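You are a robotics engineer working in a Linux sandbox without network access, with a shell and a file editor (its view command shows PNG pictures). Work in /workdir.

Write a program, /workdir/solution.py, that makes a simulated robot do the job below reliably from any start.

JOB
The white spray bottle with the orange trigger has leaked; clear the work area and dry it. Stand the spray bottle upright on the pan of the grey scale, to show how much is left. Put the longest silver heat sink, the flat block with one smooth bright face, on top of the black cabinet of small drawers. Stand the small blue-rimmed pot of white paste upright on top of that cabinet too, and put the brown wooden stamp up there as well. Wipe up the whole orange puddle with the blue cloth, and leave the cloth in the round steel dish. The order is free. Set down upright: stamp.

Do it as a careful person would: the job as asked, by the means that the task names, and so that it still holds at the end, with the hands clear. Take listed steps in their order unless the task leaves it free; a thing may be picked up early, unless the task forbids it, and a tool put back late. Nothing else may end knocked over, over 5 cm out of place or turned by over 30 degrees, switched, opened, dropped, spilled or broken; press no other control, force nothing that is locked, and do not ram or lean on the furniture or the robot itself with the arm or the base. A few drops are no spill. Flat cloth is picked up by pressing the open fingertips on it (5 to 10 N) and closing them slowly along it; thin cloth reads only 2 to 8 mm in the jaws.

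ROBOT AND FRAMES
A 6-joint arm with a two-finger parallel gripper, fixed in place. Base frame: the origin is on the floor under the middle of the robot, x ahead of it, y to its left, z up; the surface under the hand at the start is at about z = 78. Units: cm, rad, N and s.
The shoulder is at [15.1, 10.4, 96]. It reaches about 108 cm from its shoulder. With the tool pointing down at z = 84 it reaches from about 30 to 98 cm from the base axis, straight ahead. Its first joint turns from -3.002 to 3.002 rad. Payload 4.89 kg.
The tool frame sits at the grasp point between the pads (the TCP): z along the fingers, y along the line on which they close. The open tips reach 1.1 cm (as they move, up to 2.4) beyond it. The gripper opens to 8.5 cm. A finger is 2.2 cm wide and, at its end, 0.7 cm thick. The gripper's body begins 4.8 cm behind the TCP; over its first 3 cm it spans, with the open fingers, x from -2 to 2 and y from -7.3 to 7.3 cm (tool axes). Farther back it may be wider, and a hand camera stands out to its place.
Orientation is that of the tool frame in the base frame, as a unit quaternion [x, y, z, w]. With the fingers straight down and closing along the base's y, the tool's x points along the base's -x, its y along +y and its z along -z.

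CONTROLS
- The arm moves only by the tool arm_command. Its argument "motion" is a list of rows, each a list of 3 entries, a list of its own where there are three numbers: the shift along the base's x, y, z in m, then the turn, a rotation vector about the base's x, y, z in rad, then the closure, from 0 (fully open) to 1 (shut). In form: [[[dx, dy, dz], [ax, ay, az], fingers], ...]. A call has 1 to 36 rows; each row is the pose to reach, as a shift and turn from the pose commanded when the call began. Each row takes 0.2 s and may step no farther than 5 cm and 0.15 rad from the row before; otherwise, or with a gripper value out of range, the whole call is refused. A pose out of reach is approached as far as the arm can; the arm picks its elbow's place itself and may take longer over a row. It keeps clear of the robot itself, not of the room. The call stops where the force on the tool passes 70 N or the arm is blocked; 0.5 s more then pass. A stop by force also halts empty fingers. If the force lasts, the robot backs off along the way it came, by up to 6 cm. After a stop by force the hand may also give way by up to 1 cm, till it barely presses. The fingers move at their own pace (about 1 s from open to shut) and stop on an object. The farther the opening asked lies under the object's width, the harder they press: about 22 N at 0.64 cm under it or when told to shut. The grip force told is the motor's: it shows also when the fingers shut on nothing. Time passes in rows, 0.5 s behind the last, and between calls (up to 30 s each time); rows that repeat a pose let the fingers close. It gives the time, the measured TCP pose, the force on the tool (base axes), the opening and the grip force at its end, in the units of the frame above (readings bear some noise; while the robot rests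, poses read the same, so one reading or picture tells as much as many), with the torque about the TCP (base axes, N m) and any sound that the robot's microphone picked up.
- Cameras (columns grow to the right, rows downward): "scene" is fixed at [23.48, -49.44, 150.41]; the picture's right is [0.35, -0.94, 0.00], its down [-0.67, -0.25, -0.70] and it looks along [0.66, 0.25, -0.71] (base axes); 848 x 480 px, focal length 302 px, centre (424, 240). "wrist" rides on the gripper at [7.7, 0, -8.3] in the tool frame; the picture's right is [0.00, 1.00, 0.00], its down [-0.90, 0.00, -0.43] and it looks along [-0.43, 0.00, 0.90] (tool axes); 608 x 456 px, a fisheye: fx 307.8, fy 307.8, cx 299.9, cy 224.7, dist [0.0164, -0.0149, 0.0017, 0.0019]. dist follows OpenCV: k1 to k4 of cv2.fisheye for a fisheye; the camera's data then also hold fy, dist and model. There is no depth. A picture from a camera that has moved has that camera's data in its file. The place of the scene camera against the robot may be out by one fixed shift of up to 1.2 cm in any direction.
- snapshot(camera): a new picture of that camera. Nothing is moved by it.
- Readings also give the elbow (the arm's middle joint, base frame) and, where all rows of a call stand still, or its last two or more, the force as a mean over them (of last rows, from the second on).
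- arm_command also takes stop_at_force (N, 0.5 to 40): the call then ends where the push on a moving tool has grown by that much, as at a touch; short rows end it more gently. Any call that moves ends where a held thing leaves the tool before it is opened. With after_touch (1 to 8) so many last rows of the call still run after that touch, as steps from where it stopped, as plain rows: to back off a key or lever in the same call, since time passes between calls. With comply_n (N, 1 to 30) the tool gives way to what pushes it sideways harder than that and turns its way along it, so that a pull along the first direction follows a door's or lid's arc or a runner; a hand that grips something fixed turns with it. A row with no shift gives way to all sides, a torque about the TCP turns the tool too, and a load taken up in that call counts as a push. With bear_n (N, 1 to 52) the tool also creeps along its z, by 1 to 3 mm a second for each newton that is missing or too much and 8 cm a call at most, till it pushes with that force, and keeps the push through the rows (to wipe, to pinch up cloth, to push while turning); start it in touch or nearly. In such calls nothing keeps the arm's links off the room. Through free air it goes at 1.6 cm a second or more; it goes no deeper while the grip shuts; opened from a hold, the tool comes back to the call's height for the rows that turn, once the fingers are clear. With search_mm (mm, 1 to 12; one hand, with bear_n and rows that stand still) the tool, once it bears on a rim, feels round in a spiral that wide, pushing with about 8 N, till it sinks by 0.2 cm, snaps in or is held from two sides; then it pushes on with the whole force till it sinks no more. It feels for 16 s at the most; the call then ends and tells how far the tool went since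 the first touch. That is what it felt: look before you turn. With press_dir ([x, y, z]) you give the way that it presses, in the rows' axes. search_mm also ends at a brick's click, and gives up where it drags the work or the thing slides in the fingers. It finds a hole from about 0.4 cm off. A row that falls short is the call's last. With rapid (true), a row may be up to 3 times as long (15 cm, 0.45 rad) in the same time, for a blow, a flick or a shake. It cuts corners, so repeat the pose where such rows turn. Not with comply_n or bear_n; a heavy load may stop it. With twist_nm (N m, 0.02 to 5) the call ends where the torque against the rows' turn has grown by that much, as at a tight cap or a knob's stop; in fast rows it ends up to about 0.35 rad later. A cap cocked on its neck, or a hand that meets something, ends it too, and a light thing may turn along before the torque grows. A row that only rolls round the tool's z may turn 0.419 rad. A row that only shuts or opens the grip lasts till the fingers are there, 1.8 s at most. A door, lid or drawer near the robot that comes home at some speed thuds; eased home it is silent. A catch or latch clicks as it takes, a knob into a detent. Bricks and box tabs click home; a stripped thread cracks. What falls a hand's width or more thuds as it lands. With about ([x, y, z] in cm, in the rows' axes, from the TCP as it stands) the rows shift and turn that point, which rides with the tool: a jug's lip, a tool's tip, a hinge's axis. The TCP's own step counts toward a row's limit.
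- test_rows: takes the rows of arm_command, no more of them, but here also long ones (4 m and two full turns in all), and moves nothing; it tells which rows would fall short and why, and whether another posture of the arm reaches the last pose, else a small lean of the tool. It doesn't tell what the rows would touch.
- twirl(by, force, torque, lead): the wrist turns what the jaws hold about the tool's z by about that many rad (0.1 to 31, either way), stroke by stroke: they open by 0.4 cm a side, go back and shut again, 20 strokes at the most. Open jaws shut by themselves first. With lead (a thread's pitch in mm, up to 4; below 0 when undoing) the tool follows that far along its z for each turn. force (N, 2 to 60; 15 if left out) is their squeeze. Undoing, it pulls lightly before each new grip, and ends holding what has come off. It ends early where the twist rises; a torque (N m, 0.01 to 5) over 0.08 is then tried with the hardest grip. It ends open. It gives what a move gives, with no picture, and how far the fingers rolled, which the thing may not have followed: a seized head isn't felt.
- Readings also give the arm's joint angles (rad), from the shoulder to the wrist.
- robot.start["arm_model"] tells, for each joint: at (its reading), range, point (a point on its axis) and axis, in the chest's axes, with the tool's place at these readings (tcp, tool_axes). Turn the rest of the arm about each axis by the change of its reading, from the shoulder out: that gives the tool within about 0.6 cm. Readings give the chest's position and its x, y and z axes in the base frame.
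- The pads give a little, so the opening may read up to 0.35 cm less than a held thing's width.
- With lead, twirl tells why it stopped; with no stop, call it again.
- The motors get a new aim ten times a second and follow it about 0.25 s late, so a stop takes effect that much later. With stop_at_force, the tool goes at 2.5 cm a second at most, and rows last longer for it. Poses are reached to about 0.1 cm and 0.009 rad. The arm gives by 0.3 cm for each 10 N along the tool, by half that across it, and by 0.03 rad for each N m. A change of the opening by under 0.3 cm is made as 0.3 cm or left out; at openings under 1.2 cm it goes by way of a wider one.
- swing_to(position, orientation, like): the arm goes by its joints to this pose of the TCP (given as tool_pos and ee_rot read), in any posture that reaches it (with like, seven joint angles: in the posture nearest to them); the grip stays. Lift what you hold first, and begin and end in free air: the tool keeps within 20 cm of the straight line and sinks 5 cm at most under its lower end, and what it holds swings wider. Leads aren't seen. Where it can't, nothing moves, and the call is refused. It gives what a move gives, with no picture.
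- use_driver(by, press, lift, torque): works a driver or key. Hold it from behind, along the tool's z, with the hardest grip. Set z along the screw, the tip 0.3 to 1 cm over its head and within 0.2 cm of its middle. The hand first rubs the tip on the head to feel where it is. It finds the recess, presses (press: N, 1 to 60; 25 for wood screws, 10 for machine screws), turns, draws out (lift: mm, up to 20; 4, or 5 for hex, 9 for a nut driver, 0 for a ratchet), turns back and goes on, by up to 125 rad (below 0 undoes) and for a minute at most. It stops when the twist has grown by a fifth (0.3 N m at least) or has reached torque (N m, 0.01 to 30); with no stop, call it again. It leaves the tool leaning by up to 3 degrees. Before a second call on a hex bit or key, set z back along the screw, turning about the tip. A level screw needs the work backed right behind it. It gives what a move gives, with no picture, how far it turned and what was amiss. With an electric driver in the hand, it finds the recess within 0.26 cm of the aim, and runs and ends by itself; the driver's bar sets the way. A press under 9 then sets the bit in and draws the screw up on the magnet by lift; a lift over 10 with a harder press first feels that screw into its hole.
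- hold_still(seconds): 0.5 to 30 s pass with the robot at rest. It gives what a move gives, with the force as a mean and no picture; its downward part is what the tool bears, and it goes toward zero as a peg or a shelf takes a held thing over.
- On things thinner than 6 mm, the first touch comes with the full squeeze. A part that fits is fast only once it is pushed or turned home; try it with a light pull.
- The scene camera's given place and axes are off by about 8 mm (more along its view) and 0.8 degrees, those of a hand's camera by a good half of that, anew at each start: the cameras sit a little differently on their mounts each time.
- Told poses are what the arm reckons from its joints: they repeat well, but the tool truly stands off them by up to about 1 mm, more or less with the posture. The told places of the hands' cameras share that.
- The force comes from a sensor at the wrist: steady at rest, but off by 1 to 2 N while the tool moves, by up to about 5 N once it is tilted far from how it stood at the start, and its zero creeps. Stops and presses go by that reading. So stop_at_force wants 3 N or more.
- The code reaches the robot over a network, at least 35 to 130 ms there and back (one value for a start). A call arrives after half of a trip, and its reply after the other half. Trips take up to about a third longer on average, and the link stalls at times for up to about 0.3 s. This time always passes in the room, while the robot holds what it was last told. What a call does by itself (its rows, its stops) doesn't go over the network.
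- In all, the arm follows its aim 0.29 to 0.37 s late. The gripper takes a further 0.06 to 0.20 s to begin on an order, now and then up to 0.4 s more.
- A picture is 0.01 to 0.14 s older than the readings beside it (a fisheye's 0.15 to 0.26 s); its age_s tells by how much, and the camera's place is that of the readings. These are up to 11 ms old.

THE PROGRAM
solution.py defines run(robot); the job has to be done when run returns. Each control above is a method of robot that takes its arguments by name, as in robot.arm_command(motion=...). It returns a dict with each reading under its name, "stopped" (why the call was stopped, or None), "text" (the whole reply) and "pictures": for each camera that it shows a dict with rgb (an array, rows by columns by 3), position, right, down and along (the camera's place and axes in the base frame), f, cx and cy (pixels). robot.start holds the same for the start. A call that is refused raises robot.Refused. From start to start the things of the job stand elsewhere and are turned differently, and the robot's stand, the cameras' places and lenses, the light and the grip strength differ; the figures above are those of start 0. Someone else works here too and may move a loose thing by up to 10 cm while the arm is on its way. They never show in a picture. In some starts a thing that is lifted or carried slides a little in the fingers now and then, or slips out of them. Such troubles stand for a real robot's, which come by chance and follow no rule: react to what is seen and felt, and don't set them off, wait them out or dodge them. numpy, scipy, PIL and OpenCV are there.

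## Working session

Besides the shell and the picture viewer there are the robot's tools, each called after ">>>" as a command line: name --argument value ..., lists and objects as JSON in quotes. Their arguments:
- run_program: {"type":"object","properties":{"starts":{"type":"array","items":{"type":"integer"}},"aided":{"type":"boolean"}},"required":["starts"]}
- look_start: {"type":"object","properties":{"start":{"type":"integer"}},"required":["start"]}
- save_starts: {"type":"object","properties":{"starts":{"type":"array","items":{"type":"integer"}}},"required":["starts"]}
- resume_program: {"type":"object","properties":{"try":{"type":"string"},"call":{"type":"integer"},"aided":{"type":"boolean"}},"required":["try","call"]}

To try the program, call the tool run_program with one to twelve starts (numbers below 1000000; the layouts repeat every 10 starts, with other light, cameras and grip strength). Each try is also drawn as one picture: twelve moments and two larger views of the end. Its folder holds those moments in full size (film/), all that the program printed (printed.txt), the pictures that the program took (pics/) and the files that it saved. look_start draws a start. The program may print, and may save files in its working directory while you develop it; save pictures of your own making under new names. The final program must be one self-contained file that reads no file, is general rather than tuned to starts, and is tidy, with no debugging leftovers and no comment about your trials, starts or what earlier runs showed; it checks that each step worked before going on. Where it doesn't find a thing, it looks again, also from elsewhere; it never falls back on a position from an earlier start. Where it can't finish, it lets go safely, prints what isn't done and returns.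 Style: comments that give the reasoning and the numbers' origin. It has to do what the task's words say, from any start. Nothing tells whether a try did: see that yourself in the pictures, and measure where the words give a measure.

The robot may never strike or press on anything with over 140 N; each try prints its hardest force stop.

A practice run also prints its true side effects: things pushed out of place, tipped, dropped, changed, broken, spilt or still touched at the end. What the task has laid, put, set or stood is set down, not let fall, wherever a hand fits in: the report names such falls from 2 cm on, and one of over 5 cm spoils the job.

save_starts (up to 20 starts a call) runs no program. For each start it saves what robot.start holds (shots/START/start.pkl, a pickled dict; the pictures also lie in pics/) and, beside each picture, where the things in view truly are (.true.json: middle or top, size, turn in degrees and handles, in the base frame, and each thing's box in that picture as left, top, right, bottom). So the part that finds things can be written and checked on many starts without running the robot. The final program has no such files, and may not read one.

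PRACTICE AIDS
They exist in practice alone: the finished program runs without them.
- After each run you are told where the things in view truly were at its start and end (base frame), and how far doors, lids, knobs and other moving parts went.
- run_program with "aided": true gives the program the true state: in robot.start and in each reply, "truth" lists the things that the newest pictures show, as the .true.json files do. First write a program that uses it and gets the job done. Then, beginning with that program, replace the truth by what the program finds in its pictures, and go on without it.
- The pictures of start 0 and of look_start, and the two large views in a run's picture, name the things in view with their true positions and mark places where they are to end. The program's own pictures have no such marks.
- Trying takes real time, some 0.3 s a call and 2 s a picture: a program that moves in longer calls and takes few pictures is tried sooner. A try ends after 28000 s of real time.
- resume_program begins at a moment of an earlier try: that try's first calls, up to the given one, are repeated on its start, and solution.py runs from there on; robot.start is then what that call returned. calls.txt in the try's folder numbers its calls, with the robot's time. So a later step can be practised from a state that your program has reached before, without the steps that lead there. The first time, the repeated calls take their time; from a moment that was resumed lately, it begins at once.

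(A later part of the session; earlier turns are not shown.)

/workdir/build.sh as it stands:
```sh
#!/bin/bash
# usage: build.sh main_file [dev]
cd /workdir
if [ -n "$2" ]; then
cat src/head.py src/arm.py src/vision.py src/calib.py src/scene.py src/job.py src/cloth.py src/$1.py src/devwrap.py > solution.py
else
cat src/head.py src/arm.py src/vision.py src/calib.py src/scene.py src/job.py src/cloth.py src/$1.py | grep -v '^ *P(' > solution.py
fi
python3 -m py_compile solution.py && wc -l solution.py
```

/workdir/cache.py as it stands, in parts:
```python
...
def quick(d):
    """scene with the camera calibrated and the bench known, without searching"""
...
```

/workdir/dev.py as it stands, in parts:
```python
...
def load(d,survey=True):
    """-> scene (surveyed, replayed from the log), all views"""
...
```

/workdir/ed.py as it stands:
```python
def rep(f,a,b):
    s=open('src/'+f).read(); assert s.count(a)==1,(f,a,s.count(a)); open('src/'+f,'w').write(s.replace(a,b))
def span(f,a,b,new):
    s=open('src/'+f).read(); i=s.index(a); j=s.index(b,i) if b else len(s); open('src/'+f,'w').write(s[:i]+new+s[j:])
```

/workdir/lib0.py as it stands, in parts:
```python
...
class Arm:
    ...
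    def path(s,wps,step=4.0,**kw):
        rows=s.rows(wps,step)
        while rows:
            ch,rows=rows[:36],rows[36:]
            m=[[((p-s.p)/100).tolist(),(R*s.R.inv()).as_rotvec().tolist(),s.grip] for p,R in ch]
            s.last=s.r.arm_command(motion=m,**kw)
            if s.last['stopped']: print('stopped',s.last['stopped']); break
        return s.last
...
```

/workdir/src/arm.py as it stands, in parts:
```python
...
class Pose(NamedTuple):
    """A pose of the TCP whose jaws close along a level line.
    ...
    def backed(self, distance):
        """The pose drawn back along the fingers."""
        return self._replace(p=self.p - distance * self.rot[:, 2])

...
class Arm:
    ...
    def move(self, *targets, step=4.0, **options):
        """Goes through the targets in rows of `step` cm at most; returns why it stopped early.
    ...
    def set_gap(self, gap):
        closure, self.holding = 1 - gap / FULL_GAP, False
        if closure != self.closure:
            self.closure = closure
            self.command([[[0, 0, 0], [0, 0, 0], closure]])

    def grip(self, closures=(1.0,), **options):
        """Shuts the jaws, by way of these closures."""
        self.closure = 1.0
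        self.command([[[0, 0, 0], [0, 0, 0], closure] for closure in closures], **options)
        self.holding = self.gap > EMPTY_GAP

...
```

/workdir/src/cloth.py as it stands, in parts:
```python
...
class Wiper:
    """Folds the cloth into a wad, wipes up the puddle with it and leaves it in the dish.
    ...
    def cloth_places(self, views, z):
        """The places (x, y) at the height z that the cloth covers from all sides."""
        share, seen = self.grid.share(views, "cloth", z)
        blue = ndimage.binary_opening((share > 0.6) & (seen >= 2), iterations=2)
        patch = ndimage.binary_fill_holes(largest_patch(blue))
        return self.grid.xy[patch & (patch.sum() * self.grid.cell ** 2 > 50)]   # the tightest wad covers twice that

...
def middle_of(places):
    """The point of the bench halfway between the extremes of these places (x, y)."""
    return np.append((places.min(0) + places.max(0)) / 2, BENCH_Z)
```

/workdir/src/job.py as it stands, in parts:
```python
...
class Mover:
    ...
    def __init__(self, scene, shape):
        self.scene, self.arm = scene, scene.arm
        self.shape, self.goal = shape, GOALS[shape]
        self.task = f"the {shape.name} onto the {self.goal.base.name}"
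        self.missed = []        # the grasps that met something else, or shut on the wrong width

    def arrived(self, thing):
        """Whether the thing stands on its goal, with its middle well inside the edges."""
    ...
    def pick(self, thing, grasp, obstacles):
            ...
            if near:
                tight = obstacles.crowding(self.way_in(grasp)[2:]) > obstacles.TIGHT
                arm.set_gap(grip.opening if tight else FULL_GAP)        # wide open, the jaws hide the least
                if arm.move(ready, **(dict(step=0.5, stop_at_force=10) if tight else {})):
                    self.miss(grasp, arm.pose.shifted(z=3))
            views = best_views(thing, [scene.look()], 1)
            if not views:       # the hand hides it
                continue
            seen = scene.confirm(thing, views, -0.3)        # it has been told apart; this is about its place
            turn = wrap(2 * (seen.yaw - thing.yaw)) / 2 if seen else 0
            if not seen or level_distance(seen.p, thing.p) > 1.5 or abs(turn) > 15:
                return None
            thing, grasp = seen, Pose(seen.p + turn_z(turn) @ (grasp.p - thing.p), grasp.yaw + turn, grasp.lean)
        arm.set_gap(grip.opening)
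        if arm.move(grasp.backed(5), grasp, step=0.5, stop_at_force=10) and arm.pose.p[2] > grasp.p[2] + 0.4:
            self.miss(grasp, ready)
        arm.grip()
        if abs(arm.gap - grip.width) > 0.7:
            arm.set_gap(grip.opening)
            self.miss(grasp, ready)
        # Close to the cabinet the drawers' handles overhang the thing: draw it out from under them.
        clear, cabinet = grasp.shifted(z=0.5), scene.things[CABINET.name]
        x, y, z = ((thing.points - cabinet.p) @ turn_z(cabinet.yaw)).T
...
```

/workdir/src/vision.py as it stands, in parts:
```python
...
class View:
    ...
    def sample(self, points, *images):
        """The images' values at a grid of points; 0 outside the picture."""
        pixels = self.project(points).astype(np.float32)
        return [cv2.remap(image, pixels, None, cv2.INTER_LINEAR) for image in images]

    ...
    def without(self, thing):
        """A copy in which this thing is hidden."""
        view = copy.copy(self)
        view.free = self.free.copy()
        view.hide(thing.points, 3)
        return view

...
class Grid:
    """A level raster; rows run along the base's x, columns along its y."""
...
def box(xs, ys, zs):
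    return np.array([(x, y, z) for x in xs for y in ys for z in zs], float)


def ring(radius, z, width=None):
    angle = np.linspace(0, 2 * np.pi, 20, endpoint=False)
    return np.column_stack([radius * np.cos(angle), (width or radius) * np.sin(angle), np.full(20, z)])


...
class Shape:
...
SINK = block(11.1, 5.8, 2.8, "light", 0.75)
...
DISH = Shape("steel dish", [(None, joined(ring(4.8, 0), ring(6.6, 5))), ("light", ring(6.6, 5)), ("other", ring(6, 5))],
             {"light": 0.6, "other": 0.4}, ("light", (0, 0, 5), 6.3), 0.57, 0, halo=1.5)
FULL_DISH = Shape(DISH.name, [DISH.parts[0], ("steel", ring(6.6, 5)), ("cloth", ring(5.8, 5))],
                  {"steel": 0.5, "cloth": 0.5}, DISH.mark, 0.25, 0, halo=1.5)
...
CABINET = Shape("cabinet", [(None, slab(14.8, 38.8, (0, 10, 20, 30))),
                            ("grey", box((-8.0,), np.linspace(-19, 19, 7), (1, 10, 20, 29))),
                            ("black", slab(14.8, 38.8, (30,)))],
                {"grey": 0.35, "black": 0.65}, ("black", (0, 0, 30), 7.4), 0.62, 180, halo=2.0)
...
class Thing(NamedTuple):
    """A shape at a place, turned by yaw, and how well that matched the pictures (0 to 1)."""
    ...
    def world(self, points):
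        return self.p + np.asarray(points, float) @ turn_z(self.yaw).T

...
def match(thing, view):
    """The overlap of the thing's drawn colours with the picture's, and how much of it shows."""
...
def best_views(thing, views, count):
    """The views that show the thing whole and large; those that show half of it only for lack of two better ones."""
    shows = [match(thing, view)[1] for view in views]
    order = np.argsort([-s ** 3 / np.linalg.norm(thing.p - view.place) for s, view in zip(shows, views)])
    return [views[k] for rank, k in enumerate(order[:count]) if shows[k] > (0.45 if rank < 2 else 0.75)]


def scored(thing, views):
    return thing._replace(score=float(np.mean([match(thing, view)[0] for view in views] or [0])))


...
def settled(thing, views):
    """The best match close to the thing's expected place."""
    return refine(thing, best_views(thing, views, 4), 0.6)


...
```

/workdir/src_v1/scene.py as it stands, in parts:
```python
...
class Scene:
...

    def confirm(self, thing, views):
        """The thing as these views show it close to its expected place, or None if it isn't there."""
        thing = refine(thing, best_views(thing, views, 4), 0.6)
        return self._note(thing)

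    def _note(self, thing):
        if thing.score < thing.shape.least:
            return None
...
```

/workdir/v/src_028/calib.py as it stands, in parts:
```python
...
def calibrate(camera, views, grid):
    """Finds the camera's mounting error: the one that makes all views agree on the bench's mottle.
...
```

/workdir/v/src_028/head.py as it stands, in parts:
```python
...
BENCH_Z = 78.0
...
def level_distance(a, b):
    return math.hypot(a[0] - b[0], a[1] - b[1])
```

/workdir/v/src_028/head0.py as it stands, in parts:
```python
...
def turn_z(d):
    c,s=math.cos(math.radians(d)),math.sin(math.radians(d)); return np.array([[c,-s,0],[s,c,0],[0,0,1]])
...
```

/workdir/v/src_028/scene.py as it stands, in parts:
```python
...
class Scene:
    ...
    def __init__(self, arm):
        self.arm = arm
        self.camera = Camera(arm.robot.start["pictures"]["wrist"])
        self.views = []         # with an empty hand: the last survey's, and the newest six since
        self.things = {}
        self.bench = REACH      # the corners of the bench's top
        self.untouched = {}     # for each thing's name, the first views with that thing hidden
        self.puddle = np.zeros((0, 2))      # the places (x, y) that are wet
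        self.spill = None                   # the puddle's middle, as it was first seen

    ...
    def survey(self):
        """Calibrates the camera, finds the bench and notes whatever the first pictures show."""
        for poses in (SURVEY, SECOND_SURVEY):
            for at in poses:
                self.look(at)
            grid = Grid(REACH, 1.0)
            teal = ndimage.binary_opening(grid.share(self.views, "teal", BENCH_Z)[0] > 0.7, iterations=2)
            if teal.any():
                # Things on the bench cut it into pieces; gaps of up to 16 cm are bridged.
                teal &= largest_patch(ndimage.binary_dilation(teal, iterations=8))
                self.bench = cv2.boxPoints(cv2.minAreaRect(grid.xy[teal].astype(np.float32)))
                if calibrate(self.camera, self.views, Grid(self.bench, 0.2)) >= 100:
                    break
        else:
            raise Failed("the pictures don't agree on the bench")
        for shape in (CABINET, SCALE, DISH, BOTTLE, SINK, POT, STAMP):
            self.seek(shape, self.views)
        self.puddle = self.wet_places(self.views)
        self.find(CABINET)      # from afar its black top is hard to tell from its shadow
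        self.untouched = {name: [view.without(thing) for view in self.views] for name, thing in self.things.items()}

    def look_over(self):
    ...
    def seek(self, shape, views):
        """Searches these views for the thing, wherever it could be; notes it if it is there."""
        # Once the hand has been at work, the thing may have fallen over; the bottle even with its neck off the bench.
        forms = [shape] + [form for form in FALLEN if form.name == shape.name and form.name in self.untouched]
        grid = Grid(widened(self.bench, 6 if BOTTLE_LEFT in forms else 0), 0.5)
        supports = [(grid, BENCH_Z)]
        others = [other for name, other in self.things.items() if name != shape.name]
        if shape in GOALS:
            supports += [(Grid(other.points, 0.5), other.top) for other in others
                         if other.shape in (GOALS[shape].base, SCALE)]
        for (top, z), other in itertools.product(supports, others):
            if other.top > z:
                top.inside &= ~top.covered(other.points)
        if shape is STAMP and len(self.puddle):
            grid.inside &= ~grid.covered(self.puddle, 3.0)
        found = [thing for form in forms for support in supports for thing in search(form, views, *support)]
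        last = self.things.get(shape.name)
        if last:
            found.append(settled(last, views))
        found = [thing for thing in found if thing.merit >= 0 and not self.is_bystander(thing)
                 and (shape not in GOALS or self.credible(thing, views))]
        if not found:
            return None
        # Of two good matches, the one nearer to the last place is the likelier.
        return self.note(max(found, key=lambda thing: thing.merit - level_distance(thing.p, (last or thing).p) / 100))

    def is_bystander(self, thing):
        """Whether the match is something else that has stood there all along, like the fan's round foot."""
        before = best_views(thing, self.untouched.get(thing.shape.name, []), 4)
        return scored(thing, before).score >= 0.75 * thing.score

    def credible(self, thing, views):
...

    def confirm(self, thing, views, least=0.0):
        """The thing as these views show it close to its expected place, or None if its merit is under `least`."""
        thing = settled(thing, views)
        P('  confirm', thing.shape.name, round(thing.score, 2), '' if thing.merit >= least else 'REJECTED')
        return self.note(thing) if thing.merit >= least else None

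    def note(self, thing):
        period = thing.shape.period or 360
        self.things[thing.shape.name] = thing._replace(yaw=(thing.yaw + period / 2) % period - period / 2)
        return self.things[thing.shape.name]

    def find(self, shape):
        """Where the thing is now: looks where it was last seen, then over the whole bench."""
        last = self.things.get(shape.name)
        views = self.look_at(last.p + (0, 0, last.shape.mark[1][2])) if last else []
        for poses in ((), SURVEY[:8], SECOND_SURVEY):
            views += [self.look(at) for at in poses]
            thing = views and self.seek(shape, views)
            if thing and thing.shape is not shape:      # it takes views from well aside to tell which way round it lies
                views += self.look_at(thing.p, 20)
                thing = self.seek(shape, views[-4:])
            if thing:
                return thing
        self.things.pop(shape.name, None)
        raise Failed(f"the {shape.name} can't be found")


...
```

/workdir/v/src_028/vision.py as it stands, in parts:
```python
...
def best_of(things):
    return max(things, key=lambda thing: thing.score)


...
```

View /workdir/v/a.png

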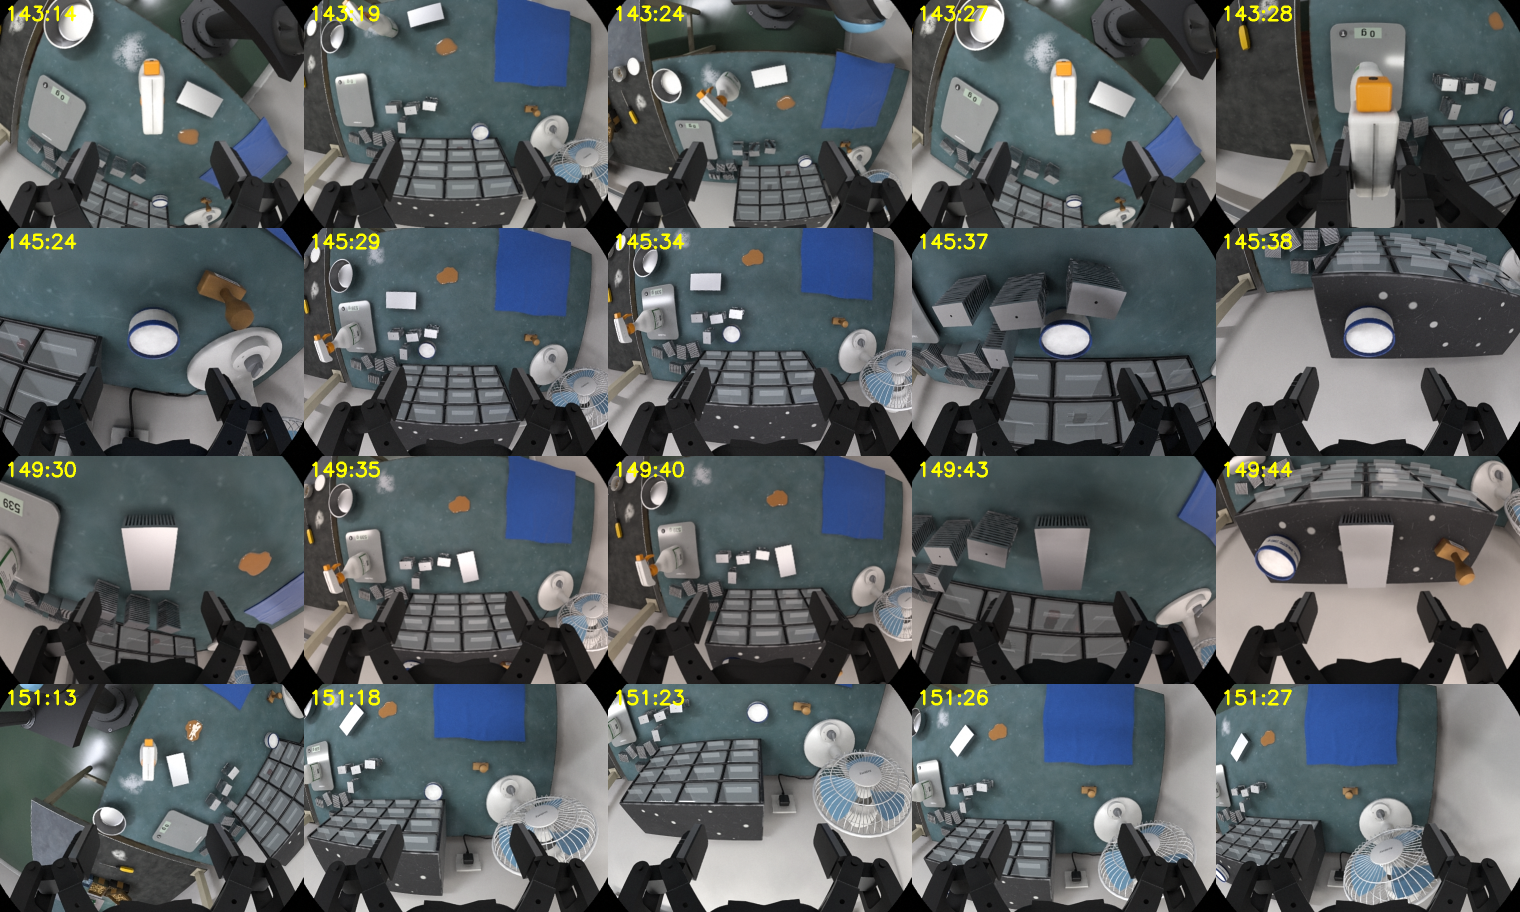

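```bash
cd /workdir && cat > e37.py <<'EOF'
from ed import *
span('job.py','            seen = scene.confirm(thing, views, -0.3)','        arm.set_gap(grip.opening)\n        if arm.move(grasp.backed(5)','''            seen = settled(thing, views)
            turn = seen.yaw - thing.yaw
            P('  confirm', thing.shape.name, round(seen.score, 2), '' if seen.merit > -0.3 else 'REJECTED')
            # It has been told apart already, so a poor match will do. What is behind it can spoil even
            # that: once it has been found again in the same place, it isn't doubted a second time.
            if seen.merit > -0.3 and level_distance(seen.p, thing.p) < 1.5 and abs(turn) < 15:
                grasp = Pose(seen.p + turn_z(turn) @ (grasp.p - thing.p), grasp.yaw + turn, grasp.lean)
                thing = scene.note(seen)
            elif all(level_distance(thing.p, place) > 1 for place in self.doubted):
                self.doubted.append(thing.p)
                return None
''')
rep('job.py','''or shut on the wrong width
''','''or shut on the wrong width
        self.doubted = []       # the places where a last look before the grasp didn't show the thing
''')
span('scene.py','    def confirm(self','    def note','''    def confirm(self, thing, views):
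        """The thing as these views show it close to its expected place, or None."""
        thing = settled(thing, views)
        P('  confirm', thing.shape.name, round(thing.score, 2), '' if thing.merit >= 0 else 'REJECTED')
        return self.note(thing) if thing.merit >= 0 else None

''')
rep('scene.py','''        self.untouched = {}     # for each thing's name, the first views with that thing hidden
''','''        self.first_views = []   # from before anything was touched
        self.first_seen = {}    # each thing where it was first found
''')
rep('scene.py','''        self.find(CABINET)      # from afar its black top is hard to tell from its shadow
        self.untouched = {name: [view.without(thing) for view in self.views] for name, thing in self.things.items()}
''','''        self.find(CABINET)      # from afar its top shows only as a narrow strip
        self.first_views, self.first_seen = self.views, dict(self.things)
''')
rep('scene.py','form.name in self.untouched]','form.name in self.first_seen]')
rep('scene.py','''        before = best_views(thing, self.untouched.get(thing.shape.name, []), 4)
        return scored(thing, before).score >= 0.75 * thing.score
''','''        first = self.first_seen.get(thing.shape.name)
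        before = best_views(thing, [view.without(first) for view in self.first_views if first], 4)
        return scored(thing, before).score >= 0.75 * thing.score
''')
rep('scene.py','''            if thing:
                return thing
''','''            if thing:
                self.first_seen.setdefault(shape.name, thing)
                return thing
''')
EOF
python3 e37.py; grep -n untouched src/{scene,job,cloth,main,stress}.py; cat > t48.py <<'EOF'
from cache import *
cv2.setNumThreads(1)
RUNS=[r for r in RUNS if os.path.exists(f'v/cache/{r}.pkl')]
def con(sink,view):
    image = cv2.GaussianBlur(np.log(view.rgb.sum(2, dtype=np.float32) + 6), (0, 0), 0.6)
    x, y = np.meshgrid(np.linspace(-1.4, 1.4, 14), np.linspace(-1.2, 1.2, 9))
    top = sink.world(np.dstack([x, y, np.full(x.shape, sink.top - sink.p[2])]))
    return np.median(view.sample(top, cv2.blur(abs(image - cv2.GaussianBlur(image, (0, 0), 2)), (5, 5))))
A=[];B=[];C=[];L=[]
for d in RUNS:
    sc,V=quick(d); s=sc.things[SINK.name]; A.append(np.median([con(s,v) for v in best_views(s,V[:9],3)])); L.append((sc.camera.level,*sc.camera.cast))
    k=None
    for l in sc.log:
        m=re.match(r'#\d+ view (\d+)',l)
        if m: k=int(m[1])
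        m=re.match(r'  note (SINK|heat sink) (\[.*?108.0\]) (\S+) (\S+)',l)
        if m and k<len(V): B.append(con(Thing(SINK,np.array(ast.literal_eval(m[2])),float(m[3])),V[k]))
    if d>'027': c=copy.copy(sc.camera); sc.camera.shift=np.zeros(3); sc.camera.turn=np.eye(3); C.append(calibrate(sc.camera,V[:9],Grid(sc.bench,0.2)))
np.set_printoptions(precision=4)
print('fins bench',np.percentile(A,[0,50,90,100]),'cab',np.percentile(B,[0,50,90,100]),'calib',np.percentile(C,[0,50]),np.percentile(L,[0,50,100],axis=0))
EOF
python3 t48.py; cat runs/02[1347]_*/log.txt | grep "in_dish" | awk '{print $3}' | sort -n | tr '\n' ' '; echo; cat runs/027_*/log.txt | grep "in_dish" | cut -c1-80; for n in "spray bottle" "paste pot" "stamp" "heat sink" "scale"; do echo -n "$n: "; cat runs/02[1347]_*/log.txt | grep "confirm $n" | sed "s/.*$n //" | sort -n | head -9 | tr '\n' ' '; echo; done; for n in BOTTLE POT STAMP SINK; do echo -n "$n on goal: "; cat runs/02[1347]_*/log.txt | grep "note $n \[.*\(108.0\|79.8\)\]" | awk '{print $NF}' | sort -n | head -6 | tr '\n' ' '; echo; done
```

```text
fins bench [0.0008 0.0019 0.0036 0.0051] cab [0.0015 0.0031 0.0058 0.0745] calib [1357.  2098.5] [[ 78.9815  -0.0578  -0.029 ]
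 [ 95.5125  -0.0016   0.0115]
 [116.6597   0.073    0.0651]]
0.03 0.03 0.24 0.26 0.27 0.27 0.28 0.28 0.29 0.3 0.3 0.31 0.31 0.31 0.31 0.31 0.31 0.32 0.32 0.33 0.33 0.33 0.33 0.33 0.34 0.34 0.35 0.35 0.35 0.35 0.35 0.35 0.35 0.36 0.36 0.37 0.37 0.37 0.37 0.37 0.37 0.38 0.38 0.38 0.38 0.39 0.39 0.4 0.4 0.4 0.4 0.4 0.4 0.4 0.4 0.41 0.41 0.41 0.41 0.42 0.42 0.43 0.43 0.43 0.43 0.43 0.43 0.44 0.44 0.46 0.48 0.48 0.48 0.49 0.49 0.5 0.51 0.51 0.52 0.52 
  in_dish rim 0.48 [-0.1 -0.5  0. ] area 116.625 outside 15.0
  in_dish rim 0.5 [-0.1 -0.1  0. ] area 129.25 outside 13.5
  in_dish rim 0.48 [-0.4 -0.3  0. ] area 138.1875 outside 19.125
  in_dish rim 0.41 [ 0.3 -0.5  0. ] area 118.1875 outside 0.375
  in_dish rim 0.37 [-0.8 -0.6  0. ] area 130.5625 outside 12.6875
  in_dish rim 0.37 [0.1 0.  0. ] area 133.375 outside 14.1875
  in_dish rim 0.43 [-0.1 -0.3  0. ] area 122.25 outside 9.375
  in_dish rim 0.43 [ 0.1 -0.1  0. ] area 121.75 outside 8.875
  in_dish rim 0.37 [-0.5 -0.2  0. ] area 119.5625 outside 11.4375
  in_dish rim 0.37 [0. 0. 0.] area 129.8125 outside 10.3125
  in_dish rim 0.29 [0.  0.2 0. ] area 126.0 outside 0.0625
  in_dish rim 0.31 [ 0.  -0.1  0. ] area 125.6875 outside 0.0
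  in_dish rim 0.49 [ 0.  -0.2  0. ] area 101.9375 outside 0.125
  in_dish rim 0.52 [-0.1  0.1  0. ] area 109.875 outside 0.0
  in_dish rim 0.52 [ 0.  -0.1  0. ] area 109.25 outside 0.0
  in_dish rim 0.51 [-0.1  0.   0. ] area 109.9375 outside 0.0
  in_dish rim 0.3 [-0.5  0.   0. ] area 130.6875 outside 1.375
  in_dish rim 0.31 [-0.1  0.1  0. ] area 121.6875 outside 0.0
  in_dish rim 0.32 [ 0.  -0.1  0. ] area 121.8125 outside 0.0
  in_dish rim 0.24 [-0.5 -0.6  0. ] area 130.9375 outside 5.3125
  in_dish rim 0.31 [0.1 0.1 0. ] area 134.625 outside 10.6875
  in_dish rim 0.34 [0.5 0.2 0. ] area 110.25 outside 0.0
  in_dish rim 0.33 [-0.1  0.   0. ] area 110.25 outside 0.0
  in_dish rim 0.26 [-0.5 -0.5  0. ] area 124.25 outside 0.625
  in_dish rim 0.27 [0.1 0.  0. ] area 120.9375 outside 0.0625
  in_dish rim 0.27 [-0.1  0.1  0. ] area 123.75 outside 0.0625
  in_dish rim 0.3 [-0.5 -0.6  0. ] area 159.125 outside 22.25
  in_dish rim 0.28 [0.1 0.  0. ] area 157.25 outside 22.125
  in_dish rim 0.03 [0.3 0.  0. ] area 204.0 outside 57.125
  in_dish rim 0.03 [0.  0.4 0. ] area 204.0625 outside 45.5
  in_dish rim 0.42 [-0.3  0.   0. ] area 162.375 outside 162.375
  in_dish rim 0.32 [-0.2 -0.3  0. ] area 110.625 outside 0.625
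  in_dish rim 0.33 [ 0.2 -0.1  0. ] area 112.9375 outside 0.0
  in_dish rim 0.33 [-0.1  0.   0. ] area 114.5 outside 0.0
  in_dish rim 0.33 [-0.5  0.7  0. ] area 153.0625 outside 23.875
  in_dish rim 0.38 [ 0.  -0.1  0. ] area 142.375 outside 20.875
  in_dish rim 0.34 [0.1 0.1 0. ] area 101.0 outside 0.5
  in_dish rim 0.35 [-0.1  0.   0. ] area 102.1875 outside 0.625
spray bottle: 0.47  0.48  0.48  0.48  0.49  0.49  0.57  0.57  0.59  
paste pot: 0.37  0.59  0.61  0.65  0.69  0.7  0.72  0.72  0.73  
stamp: 0.0 REJECTED 0.0 REJECTED 0.0 REJECTED 0.0 REJECTED 0.0 REJECTED 0.0 REJECTED 0.0 REJECTED 0.0 REJECTED 0.0 REJECTED 
heat sink: 0.14 REJECTED 0.14 REJECTED 0.14 REJECTED 0.15 REJECTED 0.15 REJECTED 0.16 REJECTED 0.18 REJECTED 0.18 REJECTED 0.18 REJECTED 
scale: 0.89  0.89  0.9  0.9  0.9  0.9  0.9  0.9  0.91  
BOTTLE on goal: 0.75 0.77 0.77 0.77 0.78 0.78 
POT on goal: 0.36 0.79 0.79 0.79 0.8 0.8 
STAMP on goal: 0.81 0.81 0.82 0.82 0.82 0.82 
SINK on goal: 0.69 0.72 0.74 0.75 0.75 0.75 
```

```bash
cd /workdir && cat > t49.py <<'EOF'
from cache import *
cv2.setNumThreads(1)
RUNS=[r for r in RUNS if os.path.exists(f'v/cache/{r}.pkl')]
DT={0:(40.9,-34.4),1:(39.6,-42),2:(31.6,-39),3:(42.5,-46.9),4:(45,-33.7),5:(48,-44.4),6:(42.2,-42.3),7:(33.7,-42.1),8:(37.9,-39.2),9:(45.8,-43.5)}
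def mk(c,inner,halo=1.5): return Shape(DISH.name,[DISH.parts[0],(c,ring(6.6,5)),("cloth",ring(inner,5))],{c:0.5,"cloth":0.5},DISH.mark,0.25,0,halo=halo)
M=[FULL_DISH,mk('light',6.0),mk('pale',6.0),mk('pale',6.1,2.0)]
out=[]
for d in RUNS[int(sys.argv[1])::2]:
    sc,V=quick(d); w=Wiper(sc)
    if sc.log: ks=[k for k,r in enumerate(V.L['views']) if r['tag'].startswith('look_at<find_cloth')][::2][1:]
    else: ks=[len(V)-2]
    last=None
    for k in ks:
        if k+1>=len(V): continue
        vs=V[k:k+2]; c=w.cloth_places(vs,BENCH_Z+2)
        if not len(c): continue
        pl=middle_of(c)
        starts=pl+box(range(-4,5),range(-4,5),(0,))
        f=[settled(best_of(scored(Thing(sh,s),vs) for s in starts),vs) for sh in M]
        out.append((d,k,level_distance(pl,DT[int(d[-1])]),[x.score for x in f],[level_distance(x.p,DT[int(d[-1])]) for x in f]))
pickle.dump(out,open(f'v/o{sys.argv[1]}.pkl','wb'))
EOF
export OMP_NUM_THREADS=1; python3 t49.py 0 & python3 t49.py 1; wait; python3 - <<'EOF'
import pickle,numpy as np
np.set_printoptions(precision=2,suppress=True)
o=sum((pickle.load(open(f'/workdir/v/o{k}.pkl','rb')) for k in (0,1)),[])
t=[x for x in o if x[2]<4]; f=[x for x in o if x[2]>=4]
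print(len(t),np.percentile([x[3] for x in t],[0,5,20,50],axis=0).T, np.percentile([x[4] for x in t],[50,95,100],axis=0).T)
print(len(f))
for x in sorted(t,key=lambda x:x[3][2])[:4]+[x for x in f if max(x[3])>0.2 or x[2]<12]: print(x[:2],round(x[2],1),np.array(x[3]),np.array(x[4]))
EOF
```

```text
87 [[0.4  0.48 0.51 0.56]
 [0.16 0.34 0.4  0.46]
 [0.42 0.46 0.5  0.56]
 [0.37 0.44 0.49 0.55]] [[0.36 3.82 6.97]
 [0.29 3.67 5.73]
 [0.28 3.64 5.79]
 [0.26 4.12 5.72]]
35
('027_start139', 69) 2.4 [0.48 0.2  0.42 0.43] [0.43 0.3  0.28 0.21]
('027_start139', 67) 2.1 [0.48 0.24 0.42 0.42] [0.48 0.24 0.35 0.28]
('027_start139', 83) 2.6 [0.4  0.16 0.44 0.44] [6.97 5.56 5.79 5.72]
('027_start137', 41) 1.6 [0.45 0.37 0.44 0.44] [0.28 0.21 0.51 0.21]
('023_start110', 86) 73.8 [0.15 0.16 0.29 0.28] [77.47 77.1  72.37 72.28]
('023_start112', 36) 73.9 [0.15 0.16 0.25 0.24] [77.58 77.23 76.79 76.79]
('023_start114', 36) 67.8 [0.16 0.16 0.29 0.28] [64.55 64.91 64.07 64.06]
('023_start116', 36) 76.5 [0.15 0.16 0.29 0.28] [79.71 79.7  74.16 74.07]
('023_start118', 36) 78.9 [0.15 0.16 0.28 0.27] [74.89 75.51 76.24 76.23]
('023_start120', 35) 73.4 [0.16 0.16 0.3  0.3 ] [70.23 70.43 76.6  76.67]
('024_start122', 36) 73.7 [0.16 0.16 0.34 0.33] [74.69 74.69 73.98 74.  ]
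('024_start124', 49) 68.3 [0.16 0.16 0.33 0.32] [64.88 64.84 64.07 64.22]
('024_start126', 36) 76.3 [0.16 0.16 0.27 0.26] [76.23 76.24 74.72 74.94]
('024_start128', 36) 80.0 [0.15 0.16 0.29 0.29] [78.46 78.77 79.07 79.07]
('024_start130', 36) 74.7 [0.15 0.15 0.29 0.29] [71.06 77.87 71.23 71.3 ]
('027_start132', 36) 72.9 [0.16 0.16 0.33 0.31] [76.27 76.32 75.23 74.86]
('027_start134', 49) 69.3 [0.15 0.15 0.29 0.28] [64.76 64.76 65.16 65.3 ]
('027_start136', 36) 76.4 [0.15 0.15 0.28 0.27] [74.8  75.45 74.61 74.39]
('027_start138', 36) 79.6 [0.15 0.15 0.26 0.25] [77.81 82.82 76.56 76.71]
('027_start140', 36) 74.4 [0.16 0.16 0.28 0.26] [75.91 75.86 70.63 71.23]
('028_start148', 91) 99.0 [0.2  0.2  0.26 0.24] [ 98.44  99.18 101.17 100.56]
('023_start111', 49) 78.0 [0.15 0.15 0.3  0.28] [73.42 73.55 73.01 74.15]
('023_start113', 36) 76.2 [0.16 0.16 0.27 0.26] [79.47 79.47 75.57 75.94]
('023_start115', 49) 73.1 [0.15 0.16 0.29 0.28] [70.36 70.51 69.9  69.9 ]
('023_start117', 36) 76.8 [0.16 0.16 0.28 0.22] [73.11 73.48 74.21 77.45]
('023_start119', 55) 77.3 [0.15 0.15 0.3  0.3 ] [78.28 78.28 77.31 77.46]
('024_start123', 36) 75.8 [0.16 0.16 0.33 0.32] [74.22 74.22 73.46 73.38]
('024_start125', 62) 75.3 [0.15 0.16 0.29 0.29] [77.53 77.68 77.26 77.26]
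('024_start127', 36) 76.1 [0.16 0.16 0.29 0.24] [79.78 79.55 72.72 79.8 ]
('024_start129', 36) 77.6 [0.16 0.16 0.27 0.26] [80.96 80.94 74.55 80.79]
('024_start131', 36) 76.3 [0.15 0.16 0.29 0.28] [79.71 79.71 76.46 76.21]
('027_start133', 85) 76.5 [0.16 0.16 0.28 0.27] [79.54 79.25 73.03 74.46]
('027_start133', 90) 4.3 [0.52 0.46 0.53 0.51] [5.03 4.78 4.88 4.73]
('027_start135', 82) 72.7 [0.16 0.16 0.24 0.24] [76.43 76.2  75.97 75.81]
('027_start137', 36) 77.5 [0.16 0.16 0.28 0.27] [73.98 74.31 74.54 73.86]
('027_start139', 62) 78.1 [0.15 0.15 0.27 0.26] [74.46 82.11 75.94 76.01]
('027_start139', 105) 16.7 [0.47 0.47 0.47 0.42] [13.7  13.67 13.58 13.65]
('027_start139', 113) 16.7 [0.45 0.39 0.47 0.43] [13.72 13.74 13.74 13.82]
('027_start141', 36) 75.4 [0.15 0.15 0.24 0.23] [78.49 78.25 72.38 72.45]
```

```bash
cd /workdir && ./build.sh main dev && rm -rf v/src_029 && cp -r src v/src_029 && cat src/stress.py
```

```text
1640 solution.py
MODE, DROPS = 'path', 2
def run(robot):
    arm = Arm(robot); scene = Scene(arm); scene.survey()
    rng = np.random.default_rng(int(robot.start["pictures"]["wrist"]["rgb"].sum()))
    plain = arm.command; state = dict(left=0, shape=None)
    def command(rows, **options):
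        f = sys._getframe(1); names = []
        while f: names.append(f.f_code.co_name); f = f.f_back
        if MODE == 'path' and arm.holding and state['left'] and names[1:3] == ['travel', 'deliver'] and len(rows) > 4:
            state['left'] -= 1
            k = int(rng.integers(1, min(len(rows), 14))); rows = [list(r) for r in rows[:k + 3]]
            for r in rows[k:]: r[2] = max(0, 1 - (arm.gap + 1.5) / 8.5)
            P('  DROP', state['shape'].name, (arm.pose.p + np.array(rows[k][0]) * 100).round(1).tolist())
            arm.reading = robot.arm_command(motion=rows); arm.holding = False
            raise Lost
        return plain(rows, **options)
    arm.command = command
    def tip(mover):
        thing = scene.find(mover.shape); ob = Obstacles(scene, thing); grip = GRIPS[thing.shape]
        lean = {BOTTLE: 0}.get(thing.shape, 35)
        g = mover.pick(thing, cheapest(list(mover.grasps(thing, ob, lean, setback(grip.hold[2], lean, grip.width), thing.yaw))), ob)
        if not g: return
        place = ob.open_place(np.array([rng.uniform(45, 68), rng.uniform(-15, 30), 78]), 12, ('orange', 'cloth'))
        for _ in range(200):
            to = Pose(place + (0, 0, 24 if thing.shape is BOTTLE else rng.uniform(14, 22)), rng.uniform(-150, 150), rng.uniform(-40, 40) if thing.shape is BOTTLE else rng.uniform(-85, -20))
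            if thing.shape is BOTTLE and abs(to.lean) < 22: continue
            if ob.crowding([to, to.shifted(z=10), g.at_height(112).toward(to.at_height(112), .5)]) < .5: break
        arm.travel(to, 112); arm.set_gap(FULL_GAP); P('  DROP', thing.shape.name, to)
        scene.things[thing.shape.name] = thing._replace(p=np.append(arm.pose.p[:2], 78))
    movers = [Mover(scene, shape) for shape in GOALS]; redo = []
    for again in (0, 1):
      for mover in (list(redo) if again else movers):
        shape = mover.shape; state.update(left=0 if again else DROPS, shape=shape)
        if MODE == 'tip' and not again:
            try: tip(mover)
            except (Lost, Missed): arm.set_gap(FULL_GAP)
            except Failed as error: P('  tip failed', error); arm.let_go_safely()
            scene.look_over(); scene.seek(shape, scene.views)
        try: mover.run()
        except (Failed, robot.Refused) as error:
            P('  FAILED', shape.name, error); print('FAILED', again, shape.name, error); arm.let_go_safely(); redo.append(mover)
    arm.travel(pose(45, 25, HIGH))
```

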